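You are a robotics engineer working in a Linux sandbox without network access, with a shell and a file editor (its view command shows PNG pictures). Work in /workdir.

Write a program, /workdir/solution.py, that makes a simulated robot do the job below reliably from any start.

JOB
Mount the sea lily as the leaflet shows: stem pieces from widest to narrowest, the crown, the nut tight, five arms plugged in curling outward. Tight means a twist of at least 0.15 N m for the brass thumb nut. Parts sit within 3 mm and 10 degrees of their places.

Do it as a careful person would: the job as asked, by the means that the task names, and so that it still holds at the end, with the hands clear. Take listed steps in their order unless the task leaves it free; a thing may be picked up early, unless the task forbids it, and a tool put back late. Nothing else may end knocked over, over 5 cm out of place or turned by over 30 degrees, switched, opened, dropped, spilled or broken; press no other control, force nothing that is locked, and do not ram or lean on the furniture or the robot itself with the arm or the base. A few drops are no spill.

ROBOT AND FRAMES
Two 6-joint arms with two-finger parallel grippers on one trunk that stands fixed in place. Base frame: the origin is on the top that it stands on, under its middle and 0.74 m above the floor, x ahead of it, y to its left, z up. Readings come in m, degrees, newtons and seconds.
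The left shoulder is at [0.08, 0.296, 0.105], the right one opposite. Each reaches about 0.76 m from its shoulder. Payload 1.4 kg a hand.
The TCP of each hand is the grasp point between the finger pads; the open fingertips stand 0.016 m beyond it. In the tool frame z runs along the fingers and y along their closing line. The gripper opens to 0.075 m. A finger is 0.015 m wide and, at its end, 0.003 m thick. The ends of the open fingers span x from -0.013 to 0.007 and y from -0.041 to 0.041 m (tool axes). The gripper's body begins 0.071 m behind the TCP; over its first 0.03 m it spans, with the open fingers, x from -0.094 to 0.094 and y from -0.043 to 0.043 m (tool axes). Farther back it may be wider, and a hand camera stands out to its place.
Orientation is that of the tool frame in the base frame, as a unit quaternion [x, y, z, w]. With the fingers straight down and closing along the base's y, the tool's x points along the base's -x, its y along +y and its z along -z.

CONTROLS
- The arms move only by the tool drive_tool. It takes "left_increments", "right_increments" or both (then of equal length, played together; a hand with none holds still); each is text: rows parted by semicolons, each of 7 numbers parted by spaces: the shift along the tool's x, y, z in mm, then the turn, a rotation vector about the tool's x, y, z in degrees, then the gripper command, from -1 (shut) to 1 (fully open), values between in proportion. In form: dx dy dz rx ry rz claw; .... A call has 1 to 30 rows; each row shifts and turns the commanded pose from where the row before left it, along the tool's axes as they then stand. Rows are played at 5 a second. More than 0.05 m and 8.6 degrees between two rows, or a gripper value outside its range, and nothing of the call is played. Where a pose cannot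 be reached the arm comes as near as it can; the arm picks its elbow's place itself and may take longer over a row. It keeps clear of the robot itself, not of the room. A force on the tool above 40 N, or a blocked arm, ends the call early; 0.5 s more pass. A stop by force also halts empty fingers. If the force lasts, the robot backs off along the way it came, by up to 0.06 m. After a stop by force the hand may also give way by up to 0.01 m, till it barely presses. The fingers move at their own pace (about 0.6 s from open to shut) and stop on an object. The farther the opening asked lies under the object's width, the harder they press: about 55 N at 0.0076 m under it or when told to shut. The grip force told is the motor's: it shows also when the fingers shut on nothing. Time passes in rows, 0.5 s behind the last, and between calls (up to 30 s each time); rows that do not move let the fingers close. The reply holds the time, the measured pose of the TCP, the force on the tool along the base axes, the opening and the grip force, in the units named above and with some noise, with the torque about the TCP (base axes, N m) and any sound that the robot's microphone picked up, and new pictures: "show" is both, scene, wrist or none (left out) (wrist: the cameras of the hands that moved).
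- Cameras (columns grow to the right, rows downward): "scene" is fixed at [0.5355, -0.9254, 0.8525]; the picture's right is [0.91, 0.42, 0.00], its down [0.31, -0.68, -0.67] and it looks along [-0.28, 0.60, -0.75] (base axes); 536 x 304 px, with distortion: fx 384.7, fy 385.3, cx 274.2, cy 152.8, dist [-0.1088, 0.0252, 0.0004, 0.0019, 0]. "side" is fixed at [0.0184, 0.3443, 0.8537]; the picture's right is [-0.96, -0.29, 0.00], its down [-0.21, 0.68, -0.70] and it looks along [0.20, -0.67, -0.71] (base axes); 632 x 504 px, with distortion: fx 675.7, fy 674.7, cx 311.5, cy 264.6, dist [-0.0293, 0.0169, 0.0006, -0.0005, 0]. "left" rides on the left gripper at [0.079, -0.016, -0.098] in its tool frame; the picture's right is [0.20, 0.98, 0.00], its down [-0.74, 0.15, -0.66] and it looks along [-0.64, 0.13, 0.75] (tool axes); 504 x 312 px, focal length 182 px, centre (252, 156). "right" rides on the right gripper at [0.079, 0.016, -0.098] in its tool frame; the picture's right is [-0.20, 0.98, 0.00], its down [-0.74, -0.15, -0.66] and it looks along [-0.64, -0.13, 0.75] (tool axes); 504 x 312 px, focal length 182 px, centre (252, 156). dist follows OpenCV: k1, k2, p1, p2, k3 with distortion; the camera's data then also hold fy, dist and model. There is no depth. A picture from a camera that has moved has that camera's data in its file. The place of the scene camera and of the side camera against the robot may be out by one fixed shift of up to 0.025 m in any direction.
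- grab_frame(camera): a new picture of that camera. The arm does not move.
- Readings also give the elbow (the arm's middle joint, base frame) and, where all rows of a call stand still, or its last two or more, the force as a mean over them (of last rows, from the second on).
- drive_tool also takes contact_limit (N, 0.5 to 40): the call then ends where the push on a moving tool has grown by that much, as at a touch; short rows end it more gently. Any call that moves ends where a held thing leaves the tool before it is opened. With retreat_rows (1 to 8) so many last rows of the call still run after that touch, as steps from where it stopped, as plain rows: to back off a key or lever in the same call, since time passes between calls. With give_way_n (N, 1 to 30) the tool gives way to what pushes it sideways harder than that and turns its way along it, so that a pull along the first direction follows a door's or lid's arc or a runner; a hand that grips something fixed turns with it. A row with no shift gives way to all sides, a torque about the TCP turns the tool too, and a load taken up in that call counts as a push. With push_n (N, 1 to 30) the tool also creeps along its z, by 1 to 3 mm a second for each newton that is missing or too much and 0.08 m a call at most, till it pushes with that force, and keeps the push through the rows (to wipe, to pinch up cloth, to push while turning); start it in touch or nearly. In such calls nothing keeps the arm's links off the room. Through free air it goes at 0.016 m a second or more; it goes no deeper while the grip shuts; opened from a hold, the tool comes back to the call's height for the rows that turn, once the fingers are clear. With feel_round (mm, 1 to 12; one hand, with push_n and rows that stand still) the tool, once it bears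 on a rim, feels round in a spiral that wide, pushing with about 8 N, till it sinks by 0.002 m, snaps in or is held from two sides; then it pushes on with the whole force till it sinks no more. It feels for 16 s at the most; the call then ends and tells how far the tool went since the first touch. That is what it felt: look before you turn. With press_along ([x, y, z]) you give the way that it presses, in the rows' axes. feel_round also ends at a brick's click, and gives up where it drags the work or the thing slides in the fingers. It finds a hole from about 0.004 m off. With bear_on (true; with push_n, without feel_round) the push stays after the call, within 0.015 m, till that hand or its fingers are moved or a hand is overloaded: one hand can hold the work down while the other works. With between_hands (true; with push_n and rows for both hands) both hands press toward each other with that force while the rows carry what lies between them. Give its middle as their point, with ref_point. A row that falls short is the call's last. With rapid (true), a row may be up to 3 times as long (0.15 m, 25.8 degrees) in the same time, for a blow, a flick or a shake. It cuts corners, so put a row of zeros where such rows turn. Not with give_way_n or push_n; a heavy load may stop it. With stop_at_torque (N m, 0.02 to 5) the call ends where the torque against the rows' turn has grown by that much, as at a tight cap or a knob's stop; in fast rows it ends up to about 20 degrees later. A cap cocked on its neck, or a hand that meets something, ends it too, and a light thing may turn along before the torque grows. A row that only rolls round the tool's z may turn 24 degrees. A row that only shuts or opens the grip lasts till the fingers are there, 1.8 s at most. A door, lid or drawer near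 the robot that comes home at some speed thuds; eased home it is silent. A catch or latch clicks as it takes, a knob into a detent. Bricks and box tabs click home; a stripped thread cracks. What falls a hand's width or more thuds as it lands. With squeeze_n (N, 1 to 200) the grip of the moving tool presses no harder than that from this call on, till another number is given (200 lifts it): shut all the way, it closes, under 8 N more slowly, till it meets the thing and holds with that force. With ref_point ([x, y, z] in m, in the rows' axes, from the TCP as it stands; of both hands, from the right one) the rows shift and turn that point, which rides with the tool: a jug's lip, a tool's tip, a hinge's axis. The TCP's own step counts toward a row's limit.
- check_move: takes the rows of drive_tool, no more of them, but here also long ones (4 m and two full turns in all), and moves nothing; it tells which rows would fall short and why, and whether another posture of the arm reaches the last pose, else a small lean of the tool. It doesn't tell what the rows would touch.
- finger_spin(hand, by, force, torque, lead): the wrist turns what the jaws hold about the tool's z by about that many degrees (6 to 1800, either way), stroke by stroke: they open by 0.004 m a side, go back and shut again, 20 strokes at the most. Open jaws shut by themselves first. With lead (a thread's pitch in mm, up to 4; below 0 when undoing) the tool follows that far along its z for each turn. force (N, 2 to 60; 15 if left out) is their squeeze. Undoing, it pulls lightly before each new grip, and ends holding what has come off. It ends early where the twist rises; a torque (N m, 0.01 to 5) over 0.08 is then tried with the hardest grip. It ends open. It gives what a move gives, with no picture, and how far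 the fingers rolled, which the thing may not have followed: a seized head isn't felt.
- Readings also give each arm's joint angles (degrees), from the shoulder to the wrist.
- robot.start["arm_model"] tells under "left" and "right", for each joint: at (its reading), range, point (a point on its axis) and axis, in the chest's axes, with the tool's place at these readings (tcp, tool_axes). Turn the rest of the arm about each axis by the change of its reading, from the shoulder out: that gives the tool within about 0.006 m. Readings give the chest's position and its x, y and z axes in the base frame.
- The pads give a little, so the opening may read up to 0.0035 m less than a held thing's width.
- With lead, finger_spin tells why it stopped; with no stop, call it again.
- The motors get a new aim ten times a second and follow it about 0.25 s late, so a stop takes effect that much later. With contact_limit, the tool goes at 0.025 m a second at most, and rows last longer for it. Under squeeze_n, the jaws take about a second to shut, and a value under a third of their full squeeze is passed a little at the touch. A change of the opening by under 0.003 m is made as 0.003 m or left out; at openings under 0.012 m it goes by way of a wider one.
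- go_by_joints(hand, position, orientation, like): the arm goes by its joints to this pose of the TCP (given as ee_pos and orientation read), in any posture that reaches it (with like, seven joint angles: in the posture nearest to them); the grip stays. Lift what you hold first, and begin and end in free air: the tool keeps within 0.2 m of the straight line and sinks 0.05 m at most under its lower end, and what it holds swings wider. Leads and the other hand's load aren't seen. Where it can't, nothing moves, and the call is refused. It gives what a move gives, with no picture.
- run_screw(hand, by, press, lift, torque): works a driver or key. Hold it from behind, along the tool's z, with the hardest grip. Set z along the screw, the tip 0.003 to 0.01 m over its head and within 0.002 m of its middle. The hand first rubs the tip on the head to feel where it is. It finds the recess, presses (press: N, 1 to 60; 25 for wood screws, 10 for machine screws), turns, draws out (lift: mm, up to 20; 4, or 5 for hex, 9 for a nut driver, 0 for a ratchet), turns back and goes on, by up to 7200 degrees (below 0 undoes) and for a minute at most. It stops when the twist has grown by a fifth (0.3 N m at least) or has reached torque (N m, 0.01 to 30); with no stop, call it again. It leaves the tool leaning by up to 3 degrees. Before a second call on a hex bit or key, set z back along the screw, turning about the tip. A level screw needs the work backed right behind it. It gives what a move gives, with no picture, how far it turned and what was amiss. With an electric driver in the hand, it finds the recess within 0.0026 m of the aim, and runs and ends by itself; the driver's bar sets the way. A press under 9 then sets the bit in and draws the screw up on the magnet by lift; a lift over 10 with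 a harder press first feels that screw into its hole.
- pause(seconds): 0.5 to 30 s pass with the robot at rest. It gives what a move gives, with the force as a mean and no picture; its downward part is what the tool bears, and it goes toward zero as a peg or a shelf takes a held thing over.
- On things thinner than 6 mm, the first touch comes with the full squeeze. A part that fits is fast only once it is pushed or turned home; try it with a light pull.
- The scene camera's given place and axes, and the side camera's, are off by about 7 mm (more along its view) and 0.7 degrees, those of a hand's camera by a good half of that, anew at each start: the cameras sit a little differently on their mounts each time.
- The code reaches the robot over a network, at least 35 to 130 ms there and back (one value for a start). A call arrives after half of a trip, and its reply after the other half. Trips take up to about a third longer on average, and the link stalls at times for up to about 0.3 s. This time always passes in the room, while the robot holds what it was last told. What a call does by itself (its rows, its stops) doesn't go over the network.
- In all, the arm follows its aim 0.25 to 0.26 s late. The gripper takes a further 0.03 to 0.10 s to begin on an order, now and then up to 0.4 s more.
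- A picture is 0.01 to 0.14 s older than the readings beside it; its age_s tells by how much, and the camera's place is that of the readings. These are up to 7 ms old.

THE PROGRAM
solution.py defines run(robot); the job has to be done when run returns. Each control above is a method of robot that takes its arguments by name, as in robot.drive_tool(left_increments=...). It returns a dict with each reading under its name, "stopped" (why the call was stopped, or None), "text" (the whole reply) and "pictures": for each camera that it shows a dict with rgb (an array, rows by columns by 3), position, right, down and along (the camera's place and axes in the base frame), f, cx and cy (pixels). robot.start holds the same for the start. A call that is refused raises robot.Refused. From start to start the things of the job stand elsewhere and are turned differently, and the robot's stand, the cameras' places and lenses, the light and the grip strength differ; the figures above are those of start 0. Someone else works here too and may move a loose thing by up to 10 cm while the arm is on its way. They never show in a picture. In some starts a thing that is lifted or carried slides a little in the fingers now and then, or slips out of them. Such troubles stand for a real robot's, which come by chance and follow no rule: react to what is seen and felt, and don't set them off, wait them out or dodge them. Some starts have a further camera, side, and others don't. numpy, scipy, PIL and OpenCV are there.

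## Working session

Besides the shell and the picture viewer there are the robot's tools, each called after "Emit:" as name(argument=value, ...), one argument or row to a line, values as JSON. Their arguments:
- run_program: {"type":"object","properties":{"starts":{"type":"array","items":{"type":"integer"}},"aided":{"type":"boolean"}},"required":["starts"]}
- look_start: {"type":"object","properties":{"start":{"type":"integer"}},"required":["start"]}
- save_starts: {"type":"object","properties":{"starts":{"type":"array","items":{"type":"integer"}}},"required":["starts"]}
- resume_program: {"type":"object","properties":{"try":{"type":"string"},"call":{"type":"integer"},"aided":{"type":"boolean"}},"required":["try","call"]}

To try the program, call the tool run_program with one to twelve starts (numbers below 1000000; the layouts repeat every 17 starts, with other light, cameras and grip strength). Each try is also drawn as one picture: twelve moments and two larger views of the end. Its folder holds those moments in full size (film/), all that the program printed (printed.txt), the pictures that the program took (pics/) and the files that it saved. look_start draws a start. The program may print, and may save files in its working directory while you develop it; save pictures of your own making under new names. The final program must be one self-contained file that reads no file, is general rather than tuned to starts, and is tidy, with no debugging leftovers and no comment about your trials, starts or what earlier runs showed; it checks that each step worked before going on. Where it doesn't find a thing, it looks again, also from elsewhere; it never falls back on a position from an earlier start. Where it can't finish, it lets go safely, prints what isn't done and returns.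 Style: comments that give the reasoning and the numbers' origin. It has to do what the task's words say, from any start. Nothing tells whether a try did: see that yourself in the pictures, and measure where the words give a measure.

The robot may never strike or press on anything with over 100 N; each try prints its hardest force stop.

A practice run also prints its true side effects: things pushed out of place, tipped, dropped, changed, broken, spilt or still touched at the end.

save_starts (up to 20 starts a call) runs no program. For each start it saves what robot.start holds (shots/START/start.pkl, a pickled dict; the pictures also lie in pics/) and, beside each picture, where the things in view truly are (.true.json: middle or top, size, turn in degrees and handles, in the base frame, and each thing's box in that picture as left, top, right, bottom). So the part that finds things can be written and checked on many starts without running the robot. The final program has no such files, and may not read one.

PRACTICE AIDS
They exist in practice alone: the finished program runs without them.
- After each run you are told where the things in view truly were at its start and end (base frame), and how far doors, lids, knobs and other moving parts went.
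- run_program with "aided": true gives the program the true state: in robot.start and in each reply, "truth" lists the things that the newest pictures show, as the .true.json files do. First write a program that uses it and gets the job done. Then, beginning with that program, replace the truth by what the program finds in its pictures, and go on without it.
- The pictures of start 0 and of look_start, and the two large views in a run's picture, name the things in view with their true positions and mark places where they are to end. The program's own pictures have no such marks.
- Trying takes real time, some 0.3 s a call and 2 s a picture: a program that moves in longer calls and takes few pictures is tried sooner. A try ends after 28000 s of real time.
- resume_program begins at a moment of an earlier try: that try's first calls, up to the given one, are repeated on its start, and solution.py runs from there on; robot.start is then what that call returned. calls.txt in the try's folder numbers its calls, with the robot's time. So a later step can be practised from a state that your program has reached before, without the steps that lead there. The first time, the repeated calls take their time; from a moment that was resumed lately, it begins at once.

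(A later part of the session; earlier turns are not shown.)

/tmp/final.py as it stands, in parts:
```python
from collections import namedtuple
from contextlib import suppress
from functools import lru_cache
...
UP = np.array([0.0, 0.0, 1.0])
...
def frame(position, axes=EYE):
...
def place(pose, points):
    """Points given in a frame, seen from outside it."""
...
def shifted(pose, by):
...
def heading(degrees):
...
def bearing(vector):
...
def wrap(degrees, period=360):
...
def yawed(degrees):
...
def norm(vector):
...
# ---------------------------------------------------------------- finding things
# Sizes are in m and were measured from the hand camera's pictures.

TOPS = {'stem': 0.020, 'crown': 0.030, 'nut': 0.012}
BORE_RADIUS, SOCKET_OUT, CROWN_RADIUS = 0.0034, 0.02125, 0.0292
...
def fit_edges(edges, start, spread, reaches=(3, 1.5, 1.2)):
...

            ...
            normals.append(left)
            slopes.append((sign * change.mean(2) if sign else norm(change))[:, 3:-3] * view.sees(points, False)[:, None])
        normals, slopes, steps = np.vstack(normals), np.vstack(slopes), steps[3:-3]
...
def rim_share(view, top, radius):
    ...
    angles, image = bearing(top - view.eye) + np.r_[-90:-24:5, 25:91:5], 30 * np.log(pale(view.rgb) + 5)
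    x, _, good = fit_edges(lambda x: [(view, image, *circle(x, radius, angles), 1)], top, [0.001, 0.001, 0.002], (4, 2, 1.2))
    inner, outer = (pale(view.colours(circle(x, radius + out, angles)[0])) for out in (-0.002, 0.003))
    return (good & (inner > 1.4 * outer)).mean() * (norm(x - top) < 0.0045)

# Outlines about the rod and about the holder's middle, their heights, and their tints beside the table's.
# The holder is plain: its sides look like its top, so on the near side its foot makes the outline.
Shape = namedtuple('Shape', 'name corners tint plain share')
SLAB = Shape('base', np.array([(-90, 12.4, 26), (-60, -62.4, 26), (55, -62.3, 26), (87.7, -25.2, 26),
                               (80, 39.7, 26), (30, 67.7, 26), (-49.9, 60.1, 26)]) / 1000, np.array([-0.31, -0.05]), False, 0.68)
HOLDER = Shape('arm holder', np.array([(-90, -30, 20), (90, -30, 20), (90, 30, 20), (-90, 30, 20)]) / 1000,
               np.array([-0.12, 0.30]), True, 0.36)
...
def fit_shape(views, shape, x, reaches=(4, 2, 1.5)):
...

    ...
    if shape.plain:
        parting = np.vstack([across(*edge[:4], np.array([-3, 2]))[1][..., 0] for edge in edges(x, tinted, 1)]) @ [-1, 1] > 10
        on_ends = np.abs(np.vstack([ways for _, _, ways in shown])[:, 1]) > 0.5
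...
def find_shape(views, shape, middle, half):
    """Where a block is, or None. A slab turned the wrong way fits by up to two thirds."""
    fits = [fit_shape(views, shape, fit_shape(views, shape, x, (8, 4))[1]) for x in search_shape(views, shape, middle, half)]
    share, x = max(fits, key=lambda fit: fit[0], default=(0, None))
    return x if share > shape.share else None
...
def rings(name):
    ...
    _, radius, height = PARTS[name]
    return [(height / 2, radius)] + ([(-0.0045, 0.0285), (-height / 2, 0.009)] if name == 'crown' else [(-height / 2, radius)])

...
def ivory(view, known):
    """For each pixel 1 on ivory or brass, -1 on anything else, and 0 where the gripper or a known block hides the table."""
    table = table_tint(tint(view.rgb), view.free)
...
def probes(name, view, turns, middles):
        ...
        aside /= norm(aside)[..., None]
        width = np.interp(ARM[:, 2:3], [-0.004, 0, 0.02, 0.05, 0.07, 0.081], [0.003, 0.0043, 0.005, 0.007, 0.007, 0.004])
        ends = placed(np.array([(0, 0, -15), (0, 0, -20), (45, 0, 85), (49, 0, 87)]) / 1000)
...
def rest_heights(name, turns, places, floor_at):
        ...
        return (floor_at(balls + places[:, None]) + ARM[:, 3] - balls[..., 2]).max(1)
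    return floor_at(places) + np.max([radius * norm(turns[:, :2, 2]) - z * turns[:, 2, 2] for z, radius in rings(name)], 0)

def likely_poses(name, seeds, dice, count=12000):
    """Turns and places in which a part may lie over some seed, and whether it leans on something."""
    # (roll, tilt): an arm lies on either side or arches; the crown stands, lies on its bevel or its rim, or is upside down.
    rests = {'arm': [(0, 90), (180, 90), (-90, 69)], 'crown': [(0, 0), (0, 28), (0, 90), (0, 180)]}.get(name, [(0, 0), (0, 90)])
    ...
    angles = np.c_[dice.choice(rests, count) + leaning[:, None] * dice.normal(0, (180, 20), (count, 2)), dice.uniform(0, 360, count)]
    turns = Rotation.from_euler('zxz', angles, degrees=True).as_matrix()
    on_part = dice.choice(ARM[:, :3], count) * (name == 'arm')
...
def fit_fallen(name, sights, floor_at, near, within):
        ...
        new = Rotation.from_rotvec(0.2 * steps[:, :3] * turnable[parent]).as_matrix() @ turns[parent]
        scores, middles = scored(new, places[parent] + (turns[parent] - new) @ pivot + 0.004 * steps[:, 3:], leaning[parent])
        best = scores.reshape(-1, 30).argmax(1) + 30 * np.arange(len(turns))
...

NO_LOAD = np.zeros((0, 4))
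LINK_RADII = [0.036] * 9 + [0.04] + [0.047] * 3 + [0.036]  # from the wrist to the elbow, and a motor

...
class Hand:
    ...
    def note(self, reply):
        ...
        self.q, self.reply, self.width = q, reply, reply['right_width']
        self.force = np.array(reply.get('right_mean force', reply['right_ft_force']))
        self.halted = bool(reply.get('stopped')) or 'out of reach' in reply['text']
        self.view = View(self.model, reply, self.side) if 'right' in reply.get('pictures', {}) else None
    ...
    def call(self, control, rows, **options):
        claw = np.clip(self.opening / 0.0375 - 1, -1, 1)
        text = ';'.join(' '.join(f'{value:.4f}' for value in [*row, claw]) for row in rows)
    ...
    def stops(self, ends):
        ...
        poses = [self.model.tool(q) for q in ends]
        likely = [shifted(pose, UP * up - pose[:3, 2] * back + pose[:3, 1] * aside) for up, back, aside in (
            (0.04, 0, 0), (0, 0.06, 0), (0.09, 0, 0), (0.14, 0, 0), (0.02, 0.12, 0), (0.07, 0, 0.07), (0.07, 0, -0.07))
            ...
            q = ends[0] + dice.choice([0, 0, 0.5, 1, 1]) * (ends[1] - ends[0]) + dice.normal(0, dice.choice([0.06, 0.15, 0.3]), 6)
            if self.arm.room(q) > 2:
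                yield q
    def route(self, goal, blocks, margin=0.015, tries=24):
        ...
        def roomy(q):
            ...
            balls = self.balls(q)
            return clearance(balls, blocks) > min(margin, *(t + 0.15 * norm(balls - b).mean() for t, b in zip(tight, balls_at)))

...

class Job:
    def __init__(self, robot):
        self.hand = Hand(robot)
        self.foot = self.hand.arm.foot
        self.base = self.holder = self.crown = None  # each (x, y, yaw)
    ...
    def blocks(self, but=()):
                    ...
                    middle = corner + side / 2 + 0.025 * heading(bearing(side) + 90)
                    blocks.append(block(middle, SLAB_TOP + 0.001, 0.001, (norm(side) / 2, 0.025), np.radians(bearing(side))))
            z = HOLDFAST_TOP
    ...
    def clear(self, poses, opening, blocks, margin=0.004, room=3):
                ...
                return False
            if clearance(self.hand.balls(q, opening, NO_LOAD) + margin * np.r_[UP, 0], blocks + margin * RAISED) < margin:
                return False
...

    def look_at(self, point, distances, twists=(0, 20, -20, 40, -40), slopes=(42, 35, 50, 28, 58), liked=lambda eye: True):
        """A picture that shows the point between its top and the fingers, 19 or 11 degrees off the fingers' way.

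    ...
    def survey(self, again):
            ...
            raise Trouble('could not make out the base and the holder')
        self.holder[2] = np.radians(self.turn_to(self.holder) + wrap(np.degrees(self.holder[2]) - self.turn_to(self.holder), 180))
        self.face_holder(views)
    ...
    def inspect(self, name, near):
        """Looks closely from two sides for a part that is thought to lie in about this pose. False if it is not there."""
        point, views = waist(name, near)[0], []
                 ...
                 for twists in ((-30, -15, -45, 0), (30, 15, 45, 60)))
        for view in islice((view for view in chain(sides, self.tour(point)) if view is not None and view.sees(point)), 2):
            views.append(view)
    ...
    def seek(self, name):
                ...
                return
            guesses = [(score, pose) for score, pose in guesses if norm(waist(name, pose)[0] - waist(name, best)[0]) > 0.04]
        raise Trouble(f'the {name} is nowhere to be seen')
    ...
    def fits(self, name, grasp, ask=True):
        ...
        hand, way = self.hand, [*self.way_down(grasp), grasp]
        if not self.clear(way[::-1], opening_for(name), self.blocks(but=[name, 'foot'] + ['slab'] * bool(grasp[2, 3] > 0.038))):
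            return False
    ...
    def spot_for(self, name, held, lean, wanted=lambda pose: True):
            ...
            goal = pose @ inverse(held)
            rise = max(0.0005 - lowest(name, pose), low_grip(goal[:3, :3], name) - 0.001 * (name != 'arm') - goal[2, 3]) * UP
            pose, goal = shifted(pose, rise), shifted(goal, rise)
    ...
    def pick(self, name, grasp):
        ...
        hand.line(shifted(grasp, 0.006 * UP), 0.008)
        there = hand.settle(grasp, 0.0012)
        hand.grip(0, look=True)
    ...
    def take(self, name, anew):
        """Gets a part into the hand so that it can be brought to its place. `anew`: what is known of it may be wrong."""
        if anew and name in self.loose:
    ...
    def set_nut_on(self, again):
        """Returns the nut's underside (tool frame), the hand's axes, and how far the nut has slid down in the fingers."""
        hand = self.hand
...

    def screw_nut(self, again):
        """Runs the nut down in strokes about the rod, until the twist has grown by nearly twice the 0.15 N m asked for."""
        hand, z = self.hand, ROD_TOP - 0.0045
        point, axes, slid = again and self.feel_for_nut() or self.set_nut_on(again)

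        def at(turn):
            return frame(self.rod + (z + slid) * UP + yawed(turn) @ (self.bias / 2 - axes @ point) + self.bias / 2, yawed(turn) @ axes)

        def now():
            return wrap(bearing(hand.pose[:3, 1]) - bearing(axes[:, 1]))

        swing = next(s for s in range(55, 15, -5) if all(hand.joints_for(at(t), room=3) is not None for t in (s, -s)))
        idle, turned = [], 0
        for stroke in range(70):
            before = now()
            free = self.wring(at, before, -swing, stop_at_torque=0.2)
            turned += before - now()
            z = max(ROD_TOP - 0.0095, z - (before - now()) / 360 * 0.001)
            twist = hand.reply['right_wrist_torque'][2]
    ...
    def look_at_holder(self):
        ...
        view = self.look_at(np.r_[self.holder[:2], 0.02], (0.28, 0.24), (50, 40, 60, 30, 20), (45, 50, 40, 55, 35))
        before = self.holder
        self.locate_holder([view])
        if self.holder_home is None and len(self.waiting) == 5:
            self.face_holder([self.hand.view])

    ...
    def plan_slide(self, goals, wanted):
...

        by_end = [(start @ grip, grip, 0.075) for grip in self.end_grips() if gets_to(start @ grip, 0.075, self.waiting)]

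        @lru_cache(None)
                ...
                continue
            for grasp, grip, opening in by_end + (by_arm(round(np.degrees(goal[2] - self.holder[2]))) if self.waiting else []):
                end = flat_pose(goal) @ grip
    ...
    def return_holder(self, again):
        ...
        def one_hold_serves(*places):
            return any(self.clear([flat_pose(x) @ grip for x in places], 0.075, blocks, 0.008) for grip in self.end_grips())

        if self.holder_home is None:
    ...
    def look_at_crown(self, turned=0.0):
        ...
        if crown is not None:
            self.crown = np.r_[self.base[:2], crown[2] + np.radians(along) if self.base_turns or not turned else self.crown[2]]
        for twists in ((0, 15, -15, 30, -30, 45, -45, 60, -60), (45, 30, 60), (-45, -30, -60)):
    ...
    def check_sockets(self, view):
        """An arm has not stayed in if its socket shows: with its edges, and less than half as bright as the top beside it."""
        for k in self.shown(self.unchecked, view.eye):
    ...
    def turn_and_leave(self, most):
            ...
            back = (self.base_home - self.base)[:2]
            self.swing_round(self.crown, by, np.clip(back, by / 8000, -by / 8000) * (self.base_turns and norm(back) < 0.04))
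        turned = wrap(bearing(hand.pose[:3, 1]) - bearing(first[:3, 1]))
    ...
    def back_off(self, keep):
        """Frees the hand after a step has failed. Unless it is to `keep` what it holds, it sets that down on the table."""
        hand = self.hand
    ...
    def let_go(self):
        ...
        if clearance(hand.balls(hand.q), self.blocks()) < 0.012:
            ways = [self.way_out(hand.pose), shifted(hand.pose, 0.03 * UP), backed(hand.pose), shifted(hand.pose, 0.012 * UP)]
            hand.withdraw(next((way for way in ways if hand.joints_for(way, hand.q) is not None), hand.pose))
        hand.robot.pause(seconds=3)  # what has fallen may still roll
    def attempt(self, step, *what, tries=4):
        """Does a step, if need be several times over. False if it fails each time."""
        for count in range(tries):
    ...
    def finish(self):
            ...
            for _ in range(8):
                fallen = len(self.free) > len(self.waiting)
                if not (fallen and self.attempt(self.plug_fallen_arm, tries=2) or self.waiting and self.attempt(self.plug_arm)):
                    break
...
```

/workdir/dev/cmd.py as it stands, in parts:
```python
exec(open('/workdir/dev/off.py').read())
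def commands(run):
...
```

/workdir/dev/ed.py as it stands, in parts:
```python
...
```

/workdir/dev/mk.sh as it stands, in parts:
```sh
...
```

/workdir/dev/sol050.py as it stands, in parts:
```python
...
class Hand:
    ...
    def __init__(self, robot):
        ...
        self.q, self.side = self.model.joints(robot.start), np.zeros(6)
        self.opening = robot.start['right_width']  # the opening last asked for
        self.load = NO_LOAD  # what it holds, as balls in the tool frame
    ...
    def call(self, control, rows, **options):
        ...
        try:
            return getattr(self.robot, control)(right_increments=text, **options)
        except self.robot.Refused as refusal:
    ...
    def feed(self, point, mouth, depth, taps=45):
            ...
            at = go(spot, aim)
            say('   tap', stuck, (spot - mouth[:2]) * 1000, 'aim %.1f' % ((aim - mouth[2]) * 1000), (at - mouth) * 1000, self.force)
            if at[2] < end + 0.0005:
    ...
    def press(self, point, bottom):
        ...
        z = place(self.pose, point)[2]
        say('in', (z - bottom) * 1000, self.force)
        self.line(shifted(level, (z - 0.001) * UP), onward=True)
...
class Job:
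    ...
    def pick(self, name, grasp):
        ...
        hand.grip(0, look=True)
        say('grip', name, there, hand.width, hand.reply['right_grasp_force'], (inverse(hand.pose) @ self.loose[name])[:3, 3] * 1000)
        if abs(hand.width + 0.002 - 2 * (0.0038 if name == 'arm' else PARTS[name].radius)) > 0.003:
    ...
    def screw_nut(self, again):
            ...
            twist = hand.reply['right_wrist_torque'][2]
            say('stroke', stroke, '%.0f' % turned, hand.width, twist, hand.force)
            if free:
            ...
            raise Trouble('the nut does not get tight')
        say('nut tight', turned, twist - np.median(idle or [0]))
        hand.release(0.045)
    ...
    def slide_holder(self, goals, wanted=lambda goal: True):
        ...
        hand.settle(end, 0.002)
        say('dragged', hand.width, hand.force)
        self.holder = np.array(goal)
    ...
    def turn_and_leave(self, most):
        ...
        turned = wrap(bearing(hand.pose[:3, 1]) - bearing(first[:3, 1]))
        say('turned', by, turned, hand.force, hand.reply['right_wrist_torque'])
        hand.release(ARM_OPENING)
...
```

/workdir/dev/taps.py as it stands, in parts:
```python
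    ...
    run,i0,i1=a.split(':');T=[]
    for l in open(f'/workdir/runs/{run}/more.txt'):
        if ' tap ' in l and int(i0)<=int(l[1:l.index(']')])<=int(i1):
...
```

```bash
cd /workdir && for d in runs/045_* runs/049_* runs/050_*; do echo -n "${d:14} $(grep -h 'nut tight' $d/more.txt | awk '{printf "%.0f %.2f",$4,$5}') m$(grep -c '  more' $d/more.txt) | "; done; echo; grep -h "stroke\|more" runs/050_start53/more.txt | tail -12 | cut -c1-80; grep -h "stroke" runs/050_start*/more.txt | awk '{print $6}' | sort -n | uniq -c | tr '\n' ' ' | tr -s ' '; python3 - <<'E'
import re,glob
num=lambda l:[float(x) for x in re.findall(r'-?\d+\.?\d*(?:e[-+]\d+)?',l)]
for d in sorted(glob.glob('/workdir/runs/050_*')):
    o=[];n=0
    for l in open(d+'/more.txt'):
        if ' tap ' in l: n+=1
        elif n: o.append(n);n=0
    print(d[-2:],o,[round(num(l)[-1],1) for l in open(d+'/more.txt') if 'over crown' in l or 'nut touch' in l],[round(num(l)[1],1) for l in open(d+'/more.txt') if '] in ' in l])
E
```

```text
34 2171 0.30 m3 | 37 2160 0.30 m4 | 44 2184 0.30 m3 | 45 2188 0.41 m3 | 46 2184 0.33 m3 | 50 2176 0.32 m4 | 51 2186 0.29 m4 | 52 2170 0.31 m2 | 53  m0 | 54 2158 0.32 m2 | 55 2147 0.49 m5 | 56  m0 | 57 2180 0.31 m4 | 58 2172 0.39 m2 | 59 2187 0.31 m4 | 60 2174 0.40 m2 | 64 2171 0.38 m4 | 65 2188 0.31 m2 | 66 2171 0.32 m2 | 67 2184 0.30 m4 | 53 2178 0.28 m1 | 54 2159 0.32 m5 | 56 2166 0.29 m1 | 65 2181 0.33 m2 | 68 2168 0.29 m4 | 69 2168 0.32 m3 | 70 2168 0.34 m4 | 71 2186 0.43 m4 | 72 2149 0.34 m6 | 73 2187 0.38 m2 | 74 2177 0.30 m5 | 75 2172 0.32 m4 | 
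[363] stroke 10 1146 0.0222 0.1 [4.6 0.4 3.3]
[369] stroke 11 1255 0.0226 0.13 [-4.4 -0.8 -0.2]
[375] stroke 12 1365 0.0226 0.11 [ 2.1 -0.8  1.2]
[381] stroke 13 1474 0.0222 0.09 [-5.6 -1.1  0. ]
[387] stroke 14 1584 0.0226 0.06 [3.1 0.7 2.2]
[393] stroke 15 1693 0.0226 0.01 [-1.2  0.  -0.7]
[399] stroke 16 1802 0.0222 0.13 [-7.1  1.3  0.5]
[405] stroke 17 1912 0.0226 0.12 [-8.  -1.  -1.7]
[411] stroke 18 2021 0.0226 0.0 [ 0.1 -0.8  1.2]
[417] stroke 19 2131 0.0222 0.12 [-6.7 -0.4  0. ]
[423] stroke 20 2178 0.0226 -0.08 [-0.5  0.2  1.1]
[424]   more 4.4 6.8 0.37
 1 -0.17 1 -0.13 1 -0.11 1 -0.09 2 -0.08 1 -0.07 2 -0.06 1 -0.05 1 -0.04 4 -0.03 3 -0.02 3 -0.01 3 0.0 2 0.01 4 0.02 13 0.03 15 0.04 23 0.05 23 0.06 25 0.07 31 0.08 35 0.09 34 0.1 21 0.11 16 0.12 14 0.13 9 0.14 3 0.15 2 0.16 53 [8, 10, 6, 11, 7, 15, 4, 2, 2, 2, 2, 4] [-0.5, -2.4, -1.5, -1.5, -1.3, -0.6] [-0.1, -0.2, -0.2, -0.3, -0.3]
54 [5, 9, 11, 5, 5, 7, 2, 2, 3, 2, 2, 10] [-0.1, -0.1, 0.0, -0.0, 0.1, 0.3] [0.1, -0.2, 0.1, -0.0, -0.1]
56 [11, 5, 8, 7, 5, 8, 2, 3, 2, 6, 2, 2] [-0.0, 0.6, 0.8, 0.8, 0.5, -0.9] [-0.1, -0.2, 0.0, 0.2, -0.0]
65 [17, 5, 8, 5, 6, 5, 1, 3, 4, 2, 2, 2] [-0.0, 0.3, 0.5, 0.3, 0.4, -0.1] [0.0, -0.0, -0.0, 0.1, 0.2]
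68 [5, 6, 6, 6, 5, 5, 1, 3, 4, 2, 2, 2] [0.3, 0.1, 0.0, 0.1, 0.1, 0.4] [0.1, -0.1, 0.2, 0.0, -0.1]
69 [12, 8, 5, 5, 7, 5, 2, 2, 2, 2, 5, 2] [0.4, -0.2, 0.4, 0.5, 0.1, 0.6] [-0.4, 0.1, -0.3, 0.2, 0.2]
70 [5, 5, 9, 5, 9, 5, 2, 3, 2, 2, 2, 3] [0.1, -1.3, -0.6, -0.7, -0.4, -0.5] [-0.2, -0.1, -0.1, -0.2, -0.1]
71 [15, 5, 7, 5, 5, 7, 1, 5, 3, 6, 8, 8] [-0.2, -0.5, 0.0, 0.2, -0.3, 0.3] [-0.2, -0.3, -0.2, -0.2, -0.2]
72 [6, 5, 9, 9, 5, 6, 2, 2, 2, 2, 3, 3] [0.7, -0.1, -0.3, 0.5, 0.7, 0.9] [0.1, -0.1, 0.0, 0.1, -0.1]
73 [6, 10, 13, 7, 16, 6, 1, 2, 2, 2, 2, 2] [-0.1, 0.5, -0.8, 0.4, 0.1, -0.0] [-0.1, -0.1, -0.1, 0.0, 0.2]
74 [16, 8, 7, 5, 5, 8, 2, 5, 2, 2, 4, 5] [0.3, 0.7, 0.6, 1.1, 1.2, -0.4] [-0.2, -0.1, -0.3, -0.3, -0.1]
75 [5, 5, 5, 7, 5, 5, 1, 2, 2, 2, 2, 4] [-0.1, 0.4, 0.4, -0.2, 0.5, 0.7] [-0.2, -0.2, -0.2, -0.1, 0.0]
```

```bash
cd /workdir && cat > /tmp/r.py <<'E'
exec(open('/workdir/dev/off.py').read())
import re
num=lambda l:[float(x) for x in re.findall(r'-?\d+\.?\d*(?:e[-+]\d+)?',l)]
ims=[]
for run in ('045_start46','049_start54','050_start54'):
    job,O=replay(run,'arm1');n=0
    for l in open(f'/workdir/runs/{run}/more.txt'):
        if '] in ' in l: print(l[:20])
        if 'over crown' in l and n<5:
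            n+=1;i=next(j for j in range(int(num(l)[0]),0,-1) if O[j] and O[j]['v'] is not None);v=O[i]['v']
            px=v.pixels(place(O[i]['pose']@job.held,np.r_[[[0,0,-PEG]],ARM[:,:3]]));c=np.round(px[3]);h=45;S=3
            im=cv2.resize(np.clip(crop(v,c,h),0,255).astype(np.uint8),None,fx=S,fy=S,interpolation=cv2.INTER_CUBIC)
            for p in px: cv2.circle(im,tuple(np.int32((p-c+h+0.5)*S)),2,(255,0,0),-1)
            cv2.putText(im,'%d %.1f'%(i,num(l)[-1]),(5,20),0,0.6,(0,255,0));ims.append(im)
show(ims,5)
E
python3 /tmp/r.py | tr '\n' ' '
```

```text
[413] in [ -0.18   0 [444] in [  1.15   1 [481] in [  0.41  -0 [510] in [  1.12   1 [555] in [ -0.16  -0 [354] in 4.220825602 [358] in 4.039819538 [386] in -0.22350361 [433] in 0.052103173 [465] in 0.107937551 [991] in 11.53571021 [995] in -15.2891576 [400] in 0.060927662 [437] in -0.16018869 [480] in 0.051520115 [513] in -0.02051842 [572] in -0.11997923 
```

View /workdir/pics/v.png

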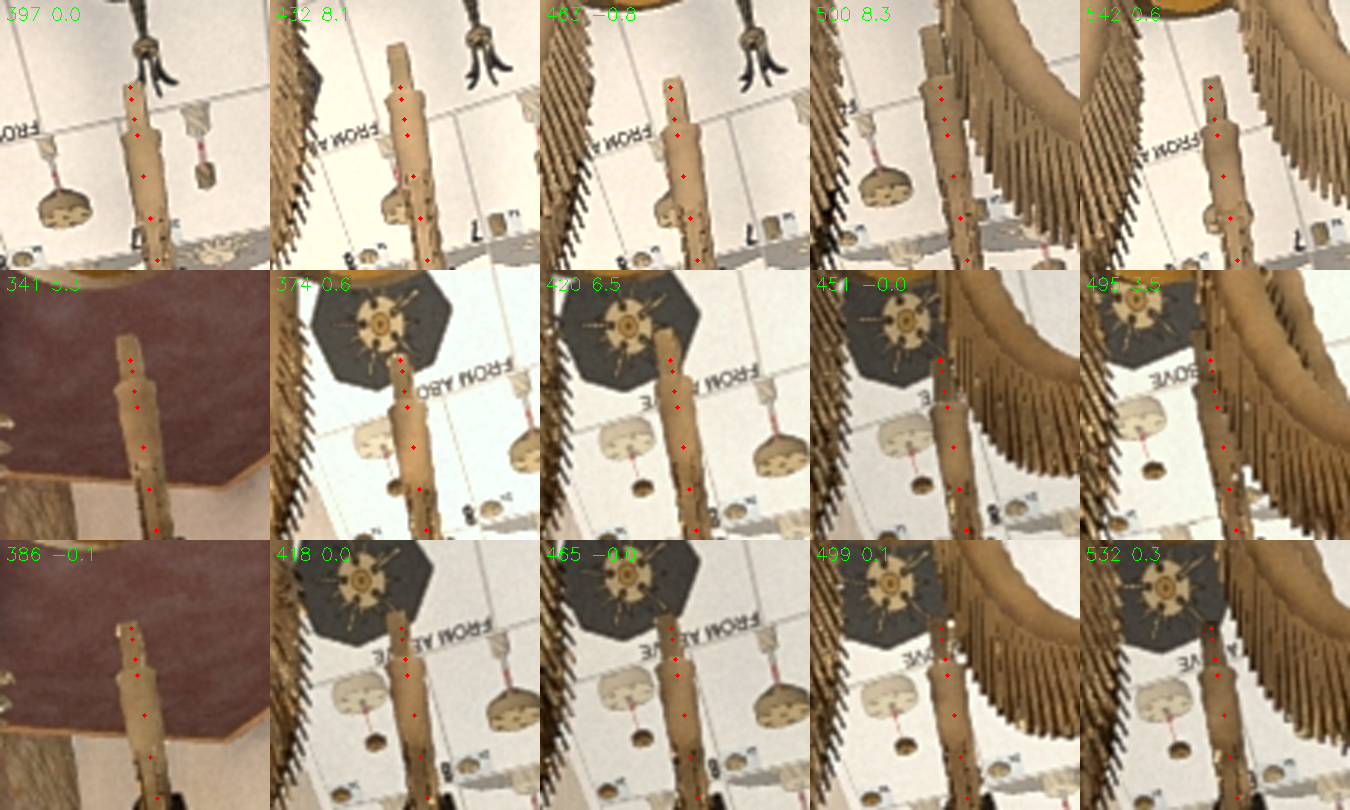

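```bash
cd /workdir && python3 - <<'E'
import re,glob
num=lambda l:[float(x) for x in re.findall(r'-?\d+\.?\d*(?:e[-+]\d+)?',l)]
for d in sorted(glob.glob('/workdir/runs/045_*')+glob.glob('/workdir/runs/049_*')+glob.glob('/workdir/runs/050_*')):
    o=[];cur=None
    for l in open(d+'/more.txt'):
        if 'at rod' in l: cur=[]
        elif ' tap ' in l and cur is not None:
            v=num(l)
            if v[7]>v[4]+2: cur.append(v[7])
        elif cur is not None: o.append('%4.1f'%max(cur) if cur else '  - ');cur=None
    print(d[14:],' '.join(o),'|',[round(num(l)[-1]) for l in open(d+'/more.txt') if 'over crown' in l or 'nut touch' in l], open(d+'/printed.txt').read().count('slipped'))
E
diff <(cat dev/src_old3/i_arms.py) src/i_arms.py | head -20
```

```text
045_start34   -    -    -    -    -    -    -  | [0, 1, 3, 6, 0, 5] 0
045_start37   -    -   2.6   -    -    -    -  | [0, 0, 1, 1, 12, 2] 0
045_start44 -1.6   -  -1.9 -2.3   -    -    -  | [0, 0, 2, 0, 6, 3, 1, 5] 0
045_start45 -1.3 -1.0 -2.4   -    -   0.3   -  | [0, 1, 2, 2, 2, 3] 0
045_start46 -0.1   -  -0.5 -0.1   -    -    -  | [0, 0, 8, -1, 8, 1] 0
045_start50   -    -    -  -1.8 -0.8 -1.5   -  | [-1, -1, 0, 0, 0, 0] 0
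045_start51 -0.8   -    -  -0.7   -    -    -  | [0, 0, 1, -2, 1, 4] 0
045_start52   -    -  -0.7   -    -    -    -  | [0, 0, 0, 1, 1, 1] 0
049_start53  0.0 | [] 0
049_start54   -  -1.4   -    -    -    -    -  | [0, 5, 1, 7, 0, 4, 15, 16] 0
049_start55   -    -    -   0.2 -0.2   -    -  | [1, 6, 1, 1, 1, 2] 0
049_start56   -    -    -  -0.3   -  -0.1   -  | [10] 0
049_start57 -0.1   -    -    -    -    -    -  | [0, 0, 1, 6, 4, 1] 1
049_start58   -    -  -0.9 -0.6   -    -    -  | [0, -1, 1, 1, 3, 0] 0
049_start59 -0.7   -    -    -    -    -    -  | [0, 5, 6, 1, 1, 4] 0
049_start60 -0.5   -  -0.7   -    -  -1.7   -    -  | [0, 0, 0, 0, 1, 0] 1
049_start64   -   0.1 -0.3 -0.1   -    -    -  | [0, 0, 0, 1, 3, 1] 0
049_start65  0.4   -  -0.7  0.1 -0.1  0.1   -  | [1, 1, 1, 0, 9] 0
049_start66   -    -    -  -0.3   -   0.5   -  | [0, 0, 0, 0, 0, -1] 0
049_start67 -0.9   -   1.5   -    -    -    -  | [-1, -3, 1, 0, 0, -1, 10] 1
050_start53 -0.9 -0.9 -0.9 -0.3 -0.7 -0.2   -  | [0, -2, -1, -1, -1, -1] 0
050_start54   -  -0.5 -0.4   -    -   0.1   -  | [0, 0, 0, 0, 0, 0] 0
050_start56  0.2   -  -0.5 -0.6   -   0.2   -  | [0, 1, 1, 1, 0, -1] 0
050_start65 -0.5   -  -0.5   -  -0.8   -    -  | [0, 0, 1, 0, 0, 0] 0
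050_start68   -  -0.4  0.4  0.2   -    -    -  | [0, 0, 0, 0, 0, 0] 0
050_start69 -0.2 -0.8   -    -  -0.7   -    -  | [0, 0, 0, 0, 0, 1] 0
050_start70   -    -  -0.8   -  -0.5   -    -  | [0, -1, -1, -1, 0, 0] 0
050_start71 -0.8   -  -0.8   -    -  -0.4   -  | [0, -1, 0, 0, 0, 0] 0
050_start72 -0.2   -   0.1  0.0   -  -0.1   -  | [1, 0, 0, 0, 1, 1] 0
050_start73 -0.4 -0.2 -0.2  0.0 -0.2  0.2   -  | [0, 1, -1, 0, 0, 0] 0
050_start74 -0.6 -0.8 -0.3   -    -  -0.1   -  | [0, 1, 1, 1, 1, 0] 0
050_start75   -    -    -  -0.9   -    -    -  | [0, 0, 0, 0, 1, 1] 0
247c247,251
<                 self.plugged.remove(k)
---
>                 self.unplug(k)
> 
>     def unplug(self, k):
>         for sockets in (self.plugged, self.unchecked, self.missed):
>             sockets[:] = [other for other in sockets if other != k]
324a329,331
>             self.missed.append(k)
>             if self.missed.count(k) > 1:  # the crown has been looked at in between, so the arm is not there
>                 self.unplug(k)
329c336
<         """Takes the held arm over a free socket. Returns its number and its frame as it shows from there."""
---
>         """Takes the held arm over a free socket, and returns its number. The nut tells whether the lily is still there."""
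331,332c338,339
<         for _ in range(3):
<             k, top = self.socket_for(self.held, -0.002), np.r_[self.crown[:2], CROWN_TOP]
---
```

```bash
cd /workdir && grep -h "moved\|not seen\|slipped" runs/049_start{54,56,57,60,65,67}/printed.txt | cut -c1-100; cat > /tmp/r.py <<'E'
exec(open('/workdir/dev/off.py').read())
for run,a,b in (('049_start54',333,343),('050_start54',378,388)):
    job,O=replay(run,'arm1')
    for i in range(a,b):
        o=O[i];r=o['r'];print(i,o['k']['right_increments'].count(';')+1,r['time'],(o['pose'][:3,3]*1000).round(),r['right_width'],r['right_grasp_force'],'pic'*(o['v'] is not None))
E
python3 /tmp/r.py
```

```text
[53 89] moved widest stem piece [-0.23  1.77  0.  ]
[180 346] TROUBLE a part slipped out of the fingers
[203 436] not seen crown 0.8988 [-0.54 -1.71  0.    0.    0.    0.  ]
[53 94] moved widest stem piece [-2.01  0.53  0.  ]
[181 319] moved narrowest stem piece [-2.55  0.45  0.  ]
[204 365] not seen crown 0.5421 [ 2.75 -2.12  0.    0.    0.    0.  ]
[373 710] TROUBLE a part slipped out of the fingers
[138 91] TROUBLE a part slipped out of the fingers
333 6 766.2 [ 498. -431.   66.] 0.0199 0.1 
334 6 768.2 [ 500. -430.   68.] 0.0199 0.1 
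335 6 770.0 [ 498. -432.   63.] 0.0199 0.0 
336 6 771.8 [ 498. -433.   66.] 0.0199 0.1 
337 5 773.6 [ 498. -433.   66.] 0.0057 52.5 pic
338 1 774.4 [ 497. -434.   66.] 0.0057 51.8 
339 14 777.8 [ 498. -434.   85.] 0.0057 52.1 pic
340 2 778.8 [ 497. -434.   98.] 0.0057 51.5 
341 27 784.9 [ 388. -292.  249.] 0.0057 52.1 pic
342 3 786.1 [ 390. -285.  234.] 0.0057 51.7 
378 6 833.2 [ 499. -431.   62.] 0.0198 0.0 
379 6 835.0 [ 499. -431.   65.] 0.0198 0.1 
380 6 836.8 [ 500. -431.   68.] 0.0198 0.1 
381 6 838.6 [ 498. -432.   63.] 0.0198 0.1 
382 5 840.4 [ 498. -432.   63.] 0.0059 52.3 pic
383 1 841.2 [ 497. -433.   64.] 0.0059 51.7 
384 14 844.6 [ 497. -433.   83.] 0.0059 51.7 pic
385 2 845.6 [ 497. -433.   96.] 0.0059 52.1 
386 22 850.7 [ 387. -291.  248.] 0.0059 52.4 pic
387 6 852.5 [ 387. -287.  241.] 0.0059 52.0 
```

```bash
cd /workdir && python3 - <<'E'
import re,glob,os,collections
num=lambda l:[float(x) for x in re.findall(r'-?\d+\.?\d*(?:e[-+]\d+)?',l)]
B=collections.defaultdict(list)
for d in sorted(glob.glob('/workdir/runs/0[2-5]*')):
    t=''.join(open(d+'/'+f).read() for f in ('more.txt','printed.txt') if os.path.exists(d+'/'+f))
    s=[num(l)[-1] for l in t.split('\n') if 'over crown' in l and 'slid' in l]
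    if s: B[d[14:17]].append('%s:%d/%d%s'%(d[23:],sum(x>2.8 for x in s),len(s),'S'*t.count('TROUBLE a part slipped')))
for b in B: print(b,*B[b])
E
cat > /tmp/r.py <<'E'
exec(open('/workdir/dev/off.py').read())
import re
num=lambda l:[float(x) for x in re.findall(r'-?\d+\.?\d*(?:e[-+]\d+)?',l)]
for b in ('04[59]','050'):
  R=[]
  for d in sorted(glob.glob(f'/workdir/runs/{b}_*')):
    L=pickle.load(open(d+'/log.pkl','rb'));g=None
    for l in open(d+'/more.txt'):
        if 'grip arm' in l: g=num(l)
        if 'over crown' in l and g:
            i=int(g[0]);j=next(j for j in range(i+3,len(L)) if L[j][2].get('pictures'));rows=np.array([r.split() for k in range(i+4,j+1) for r in L[k][1]['right_increments'].split(';')],float)
            R.append([num(l)[-1],g[3]*1000,g[4],g[6],len(rows),norm(rows[:,:3]).max(),norm(rows[:,3:6]).max(),L[i][2]['right_grasp_force']]);g=None
  R=np.array(R);print(b,len(R));print(R[R[:,0]<2.8].mean(0));print(R[R[:,0]>=2.8].mean(0))
E
python3 /tmp/r.py 2>/dev/null
```

```text
029 0:1/3
030 11:2/5 15:0/5 8:0/5
032 0:0/5 10:1/5 14:0/4 16:2/3 3:0/4 5:0/5
033 3:0/5
034 14:1/5 2:0/5 4:2/5 5:0/3
035 16:0/5 22:0/5 24:0/5 25:0/5 26:2/5
039 35:1/5
041 2:0/2SSS
042 2:1/5SS
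043 34:1/5 37:1/3SS 40:2/5 44:1/3 45:0/5 46:2/5 47:1/5 49:0/5
045 34:3/5 37:1/5 44:2/7 45:0/5 46:2/5 50:0/5 51:1/5 52:0/5
046 44:1/2
047 44:0/1
048 44:0/3
049 54:5/7 55:1/5 57:2/5S 58:0/5 59:3/5 60:0/5S 64:1/5 65:1/4 66:0/5 67:1/6S
050 53:0/5 54:0/5 56:0/5 65:0/5 68:0/5 69:0/5 70:0/5 71:0/5 72:0/5 73:0/5 74:0/5 75:0/5
04[59] 89
[ 0.41  5.65 32.77 31.96 34.39 27.02  4.19 55.39]
[ 6.05  5.67 33.2  31.65 37.37 27.17  4.71 53.98]
050 60
[ 0.02  5.71 32.89 31.93 35.62 27.01  5.06 54.9 ]
[nan nan nan nan nan nan nan nan]
```

```bash
cd /workdir && cat > /tmp/e.py <<'E'
exec(open('/workdir/dev/ed.py').read())
edit(
("from collections import namedtuple\n",'''"""Mounts the sea lily with the right arm and its hand camera.

The motors' readings are off by millimetres and degrees, far more than the parts' fits allow. So the hand
first photographs the table from many sides, and from these pictures learns both the arm's errors and
where the things are. The last millimetre of each fit is found by touch.

The stem pieces and the crown are slid on the rod, and the nut is run down until its twist rises. The hand
reaches only the far sockets of the crown, so it turns the lily on by each arm that it has plugged in, in all
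one full circle. If the holder of the arms has to be drawn nearer, it is slid back at the end.

Each step is checked by sight or feel, and after a failure is tried again with a new look.
Lengths are in metres. Angles are in degrees, but in radians in rotation vectors, joints and (x, y, yaw).
Poses are 4 x 4 matrices in the base frame. The things' sizes were measured from pictures of them.
"""
from collections import namedtuple
'''),
("# Sizes are in m and were measured from the hand camera's pictures.\n\nTOPS = {'stem': 0.020, 'crown': 0.030, 'nut': 0.012}","\nTOPS = {'stem': 0.020, 'crown': 0.030, 'nut': 0.012}  # the heights of the round parts"),
("            slopes.append((sign * change.mean(2) if sign else norm(change))[:, 3:-3] * view.sees(points, False)[:, None])",
 "            change = sign * change.mean(2) if sign else norm(change)\n            slopes.append(change[:, 3:-3] * view.sees(points, False)[:, None])"),
("    x, _, good = fit_edges(lambda x: [(view, image, *circle(x, radius, angles), 1)], top, [0.001, 0.001, 0.002], (4, 2, 1.2))",
 "    x, _, good = fit_edges(lambda x: [(view, image, *circle(x, radius, angles), 1)],\n                           top, [0.001, 0.001, 0.002], (4, 2, 1.2))"),
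("(-49.9, 60.1, 26)]) / 1000, np.array([-0.31, -0.05]), False, 0.68)","(-49.9, 60.1, 26)]) / 1000,\n             np.array([-0.31, -0.05]), False, 0.68)"),
("# Outlines about the rod and about the holder's middle, their heights, and their tints beside the table's.\n",
 "\n# Outlines about the rod and about the holder's middle, tints beside the table's, and how much outline has to show.\n"),
("        parting = np.vstack([across(*edge[:4], np.array([-3, 2]))[1][..., 0] for edge in edges(x, tinted, 1)]) @ [-1, 1] > 10",
 "        beside = np.vstack([across(*edge[:4], np.array([-3, 2]))[1][..., 0] for edge in edges(x, tinted, 1)])\n        parting = beside @ [-1, 1] > 10  # a third of the way from the table's tint to the block's"),
("    fits = [fit_shape(views, shape, fit_shape(views, shape, x, (8, 4))[1]) for x in search_shape(views, shape, middle, half)]",
 "    fits = [fit_shape(views, shape, fit_shape(views, shape, x, (8, 4))[1])\n            for x in search_shape(views, shape, middle, half)]"),
("    return [(height / 2, radius)] + ([(-0.0045, 0.0285), (-height / 2, 0.009)] if name == 'crown' else [(-height / 2, radius)])",
 "    lower = [(-0.0045, 0.0285), (-height / 2, 0.009)] if name == 'crown' else [(-height / 2, radius)]\n    return [(height / 2, radius)] + lower"),
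("For each pixel 1 on ivory or brass, -1 on anything else, and 0 where the gripper or a known block hides the table.","For each pixel 1 on ivory or brass, else -1, or 0 where the gripper or a known block hides the table."),
("        width = np.interp(ARM[:, 2:3], [-0.004, 0, 0.02, 0.05, 0.07, 0.081], [0.003, 0.0043, 0.005, 0.007, 0.007, 0.004])",
 "        width = np.interp(ARM[:, 2:3] * 1000, [-4, 0, 20, 50, 70, 81], [3, 4.3, 5, 7, 7, 4]) / 1000  # with feathers"),
("    return floor_at(places) + np.max([radius * norm(turns[:, :2, 2]) - z * turns[:, 2, 2] for z, radius in rings(name)], 0)",
 "    drops = [radius * norm(turns[:, :2, 2]) - z * turns[:, 2, 2] for z, radius in rings(name)]\n    return floor_at(places) + np.max(drops, 0)"),
(("    # (roll, tilt): an arm lies on either","    turns = Rotation.from_euler('zxz'"),'''    # (roll, tilt): an arm lies on a side or arches; the crown stands, lies on its bevel or its rim, or is upside down.
    rests = {'arm': [(0, 90), (180, 90), (-90, 69)], 'crown': [(0, 0), (0, 28), (0, 90), (0, 180)]}
    leaning = (dice.random(count) < 0.6) & (name == 'arm')
    angles = dice.choice(rests.get(name, [(0, 0), (0, 90)]), count)
    angles = np.c_[angles + leaning[:, None] * dice.normal(0, (180, 20), (count, 2)), dice.uniform(0, 360, count)]
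'''),
("        scores, middles = scored(new, places[parent] + (turns[parent] - new) @ pivot + 0.004 * steps[:, 3:], leaning[parent])",
 "        moved = places[parent] + (turns[parent] - new) @ pivot + 0.004 * steps[:, 3:]\n        scores, middles = scored(new, moved, leaning[parent])"),
(("        likely = [shifted(pose, UP * up","            if self.arm.room(q) > 2:"),'''        steps = ((0.04, 0, 0), (0, 0.06, 0), (0.09, 0, 0), (0.14, 0, 0), (0.02, 0.12, 0),
                 (0.07, 0, 0.07), (0.07, 0, -0.07))
        lanes = ((0.26, 0.32, 42), (0.4, 0.25, 35), (0.17, 0.23, 25), (0.18, 0.13, 5), (0.4, 0.33, 52))
        likely = [shifted(pose, UP * up - pose[:3, 2] * back + pose[:3, 1] * aside)
                  for up, back, aside in steps for pose in poses]
        likely += [frame(self.arm.foot + out * heading(turn) + z * UP, facing(turn, lean))
                   for out, z, lean in lanes for turn in (bearing(pose[:3, 3] - self.arm.foot) for pose in poses)]
        yield from (q for q in map(self.joints_for, likely) if q is not None)
        dice = np.random.default_rng(0)
        while True:
            q = ends[0] + dice.choice([0, 0, 0.5, 1, 1]) * (ends[1] - ends[0])
            q += dice.normal(0, dice.choice([0.06, 0.15, 0.3]), 6)
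'''),
("            return clearance(balls, blocks) > min(margin, *(t + 0.15 * norm(balls - b).mean() for t, b in zip(tight, balls_at)))",
 "            needs = (room + 0.15 * norm(balls - there).mean() for room, there in zip(tight, balls_at))\n            return clearance(balls, blocks) > min(margin, *needs)"),
("                    blocks.append(block(middle, SLAB_TOP + 0.001, 0.001, (norm(side) / 2, 0.025), np.radians(bearing(side))))",
 "                    half = (norm(side) / 2, 0.025)\n                    blocks.append(block(middle, SLAB_TOP + 0.001, 0.001, half, np.radians(bearing(side))))"),
("            if clearance(self.hand.balls(q, opening, NO_LOAD) + margin * np.r_[UP, 0], blocks + margin * RAISED) < margin:",
 "            balls = self.hand.balls(q, opening, NO_LOAD)\n            if clearance(balls + margin * np.r_[UP, 0], blocks + margin * RAISED) < margin:"),
("slopes=(42, 35, 50, 28, 58), liked=lambda eye: True):","slopes=(42, 35, 50, 28, 58),\n                liked=lambda eye: True):"),
("        self.holder[2] = np.radians(self.turn_to(self.holder) + wrap(np.degrees(self.holder[2]) - self.turn_to(self.holder), 180))",
 "        outward = np.radians(self.turn_to(self.holder))\n        self.holder[2] = outward + wrap(self.holder[2] - outward, np.pi)"),
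("Looks closely from two sides for a part that is thought to lie in about this pose. False if it is not there.","Looks closely from two sides for a part that should lie in about this pose. False if it is not there."),
("        for view in islice((view for view in chain(sides, self.tour(point)) if view is not None and view.sees(point)), 2):",
 "        for view in islice(filter(lambda view: view and view.sees(point), chain(sides, self.tour(point))), 2):"),
("            guesses = [(score, pose) for score, pose in guesses if norm(waist(name, pose)[0] - waist(name, best)[0]) > 0.04]",
 "            guesses = [guess for guess in guesses if norm(waist(name, guess[1])[0] - waist(name, best)[0]) > 0.04]"),
("        if not self.clear(way[::-1], opening_for(name), self.blocks(but=[name, 'foot'] + ['slab'] * bool(grasp[2, 3] > 0.038))):",
 "        on_slab = bool(grasp[2, 3] > SLAB_TOP + 0.012)\n        if not self.clear(way[::-1], opening_for(name), self.blocks(but=[name, 'foot'] + ['slab'] * on_slab)):"),
("            rise = max(0.0005 - lowest(name, pose), low_grip(goal[:3, :3], name) - 0.001 * (name != 'arm') - goal[2, 3]) * UP",
 "            low = low_grip(goal[:3, :3], name) - 0.001 * (name != 'arm')\n            rise = max(0.0005 - lowest(name, pose), low - goal[2, 3]) * UP"),
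("Gets a part into the hand so that it can be brought to its place. `anew`: what is known of it may be wrong.","Gets a part into the hand so that it can be brought to its place. `anew`: it is looked for first."),
("Returns the nut's underside (tool frame), the hand's axes, and how far the nut has slid down in the fingers.","Returns the nut's underside (tool frame), the hand's axes, and how far it has slid down in the fingers."),
(("    def screw_nut(self","        def now():"),'''    def screw_nut(self, again):
        """Runs the nut down in strokes about the rod, 1 mm a turn.

        The joints' friction blurs the reading of the twist, so that has to grow by nearly twice the 0.15 N m asked for.
        """
        hand, z = self.hand, ROD_TOP - 0.0045
        point, axes, slid = again and self.feel_for_nut() or self.set_nut_on(again)

        def at(turn):
            middle = self.rod + (z + slid) * UP + self.bias / 2  # half of the bias is put down to the hand itself
            return frame(middle + yawed(turn) @ (self.bias / 2 - axes @ point), yawed(turn) @ axes)

'''),
("        idle, turned = [], 0\n        for stroke in range(70):","        idle = []\n        for _ in range(70):  # its six turns take twenty full strokes"),
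("            turned += before - now()\n",""),
("say('stroke', stroke, '%.0f' % turned, hand.width, twist, hand.force)","say('stroke', _, '%.0f' % (before - now()), hand.width, twist)"),
("say('nut tight', turned, twist","say('nut tight', _, twist"),
("        by_end = [(start @ grip, grip, 0.075) for grip in self.end_grips() if gets_to(start @ grip, 0.075, self.waiting)]",
 "        by_end = [(start @ grip, grip, 0.075) for grip in self.end_grips()\n                  if gets_to(start @ grip, 0.075, self.waiting)]"),
("            for grasp, grip, opening in by_end + (by_arm(round(np.degrees(goal[2] - self.holder[2]))) if self.waiting else []):",
 "            turn = round(np.degrees(goal[2] - self.holder[2]))\n            for grasp, grip, opening in by_end + (by_arm(turn) if self.waiting else []):"),
("            return any(self.clear([flat_pose(x) @ grip for x in places], 0.075, blocks, 0.008) for grip in self.end_grips())",
 "            return any(self.clear([flat_pose(x) @ grip for x in places], 0.075, blocks, 0.008)\n                       for grip in self.end_grips())"),
("            self.crown = np.r_[self.base[:2], crown[2] + np.radians(along) if self.base_turns or not turned else self.crown[2]]",
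 "            yaw = crown[2] + np.radians(along) if self.base_turns or not turned else self.crown[2]\n            self.crown = np.r_[self.base[:2], yaw]"),
("An arm has not stayed in if its socket shows: with its edges, and less than half as bright as the top beside it.","An arm has not stayed in if its socket shows: with its edges, and not half as bright as the top beside it."),
("            self.swing_round(self.crown, by, np.clip(back, by / 8000, -by / 8000) * (self.base_turns and norm(back) < 0.04))",
 "            drift = np.clip(back, by / 8000, -by / 8000) * (self.base_turns and norm(back) < 0.04)\n            self.swing_round(self.crown, by, drift)"),
("Takes the held arm over a free socket, and returns its number. The nut tells whether the lily is still there.","Takes the held arm over a free socket and returns its number. The nut shows if the lily is still there."),
("Frees the hand after a step has failed. Unless it is to `keep` what it holds, it sets that down on the table.","Frees the hand after a step has failed. Unless it is to `keep` its load, it sets that down on the table."),
("            ways = [self.way_out(hand.pose), shifted(hand.pose, 0.03 * UP), backed(hand.pose), shifted(hand.pose, 0.012 * UP)]\n            hand.withdraw(next((way for way in ways if hand.joints_for(way, hand.q) is not None), hand.pose))",
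 "            pose = hand.pose\n            ways = [self.way_out(pose), shifted(pose, 0.03 * UP), backed(pose), shifted(pose, 0.012 * UP)]\n            hand.withdraw(next((way for way in ways if hand.joints_for(way, hand.q) is not None), pose))"),
("                fallen = len(self.free) > len(self.waiting)\n                if not (fallen and self.attempt(self.plug_fallen_arm, tries=2) or self.waiting and self.attempt(self.plug_arm)):",
 "                picked_up = len(self.free) > len(self.waiting) and self.attempt(self.plug_fallen_arm, tries=2)\n                if not picked_up and not (self.waiting and self.attempt(self.plug_arm)):"),
("        there = hand.settle(grasp, 0.0012)","        hand.settle(grasp, 0.0012)"),
("say('grip', name, there, ","say('grip', name, "),
("        before = self.holder\n        self.locate_holder([view])\n        say('holder', (self.holder - before) * 1000)\n","        self.locate_holder([view])\n        say('holder', self.holder * 1000)\n"),
("        self.force = np.array(reply.get('right_mean force', reply['right_ft_force']))\n",""),
("(at - mouth) * 1000, self.force)","(at - mouth) * 1000)"),
("(z - bottom) * 1000, self.force)","(z - bottom) * 1000)"),
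("say('dragged', hand.width, hand.force)","say('dragged', hand.width)"),
("say('turned', by, turned, hand.force, ","say('turned', by, turned, "),
("NO_LOAD = np.zeros((0, 4))\n","WIDE = 0.075  # the gripper's full opening\nNO_LOAD = np.zeros((0, 4))\n"),
("self.opening / 0.0375 - 1","2 * self.opening / WIDE - 1"),
('''"""Does a step, if need be several times over. False if it fails each time."""''','''"""Does a step, if need be several times over, telling it whether it is done `again`. False if all fail."""'''),
("class Job:\n",'class Job:\n    """What is known of the scene, and the steps of the work."""\n\n'),
)
import re
for p in glob.glob('/workdir/src/[f-i]_*.py'):
    s=open(p).read();open(p,'w').write(re.sub(r'\b0\.075\b','WIDE',s))
E
python3 /tmp/e.py; python3 dev/final.py /tmp/final.py; awk 'length>120 {print FNR": "$0}' /tmp/final.py; grep -n "WIDE" src/*.py | cut -c1-140; grep -n "force" src/*.py; grep -n "saved tight" runs/050_start75/more.txt
```

```text
unused in balance_colours {'image'}
unused in survey {'again'}
unused in align_crown {'again'}
unused in return_holder {'again'}
unused in check_arms {'again'}
unused in plug_fallen_arm {'again'}
2405 lines; 0 over 120
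src/e_hand.py:4:WIDE = 0.075  # the gripper's full opening
src/e_hand.py:83:        claw = np.clip(2 * self.opening / WIDE - 1, -1, 1)
src/f_job.py:40:    return ARM_OPENING + 0.01 if name == 'arm' else min(WIDE, 2 * PARTS[name].radius + 0.015)
src/f_job.py:162:        balls = self.hand.balls(q, WIDE, NO_LOAD)[:-len(LINK_RADII)]
src/g_parts.py:12:        self.hand.opening = WIDE
src/g_parts.py:27:        self.hand.opening, views = WIDE, []
src/h_stack.py:68:        hand.release(min(WIDE, opening_for(name) + 0.01))
src/h_stack.py:92:            hand.release(WIDE)
src/i_arms.py:6:        self.hand.opening = WIDE
src/i_arms.py:38:        by_end = [(start @ grip, grip, WIDE) for grip in self.end_grips()
src/i_arms.py:39:                  if gets_to(start @ grip, WIDE, self.waiting)]
src/i_arms.py:96:                    and any(self.clear([grasp, backed(grasp)], WIDE, blocks, 0.01, 8) for grasp in grasps))
src/i_arms.py:107:            return any(self.clear([flat_pose(x) @ grip for x in places], WIDE, blocks, 0.008)
src/g_parts.py:181:        say('grip', name, hand.width, hand.reply['right_grasp_force'], (inverse(hand.pose) @ self.loose[name])[:3, 3] * 1000)
93:[338] saved tight
```

```bash
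cd /workdir && cat > dev/x18.py <<'E'
_take=Job.take_arm
_T=[(0,0,5),(1.5,0,11),(-2,0,17),(0,0,23),(3.5,0,8)]+[(0,0,0)]*9
def take_arm(job,*a):
    ok=_take(job,*a)
    if ok: job.held=job.held@frame(np.array(_T.pop(0))/1000)
    return ok
Job.take_arm=take_arm
def run(robot):
    job=restore(robot,'050_start75','tight');hand=job.hand;hand.note(robot.start)
    hand.opening=0.045
    job.finish();job.attempt(job.park);print(job.undone())
_QUIET=('tap','near holder','grip arm','lifted','base','crown','socket','holder','curl','drag','dragged','saved','turned')
E
dev/mk.sh dev/x18.py
```

```text
(no output)
```

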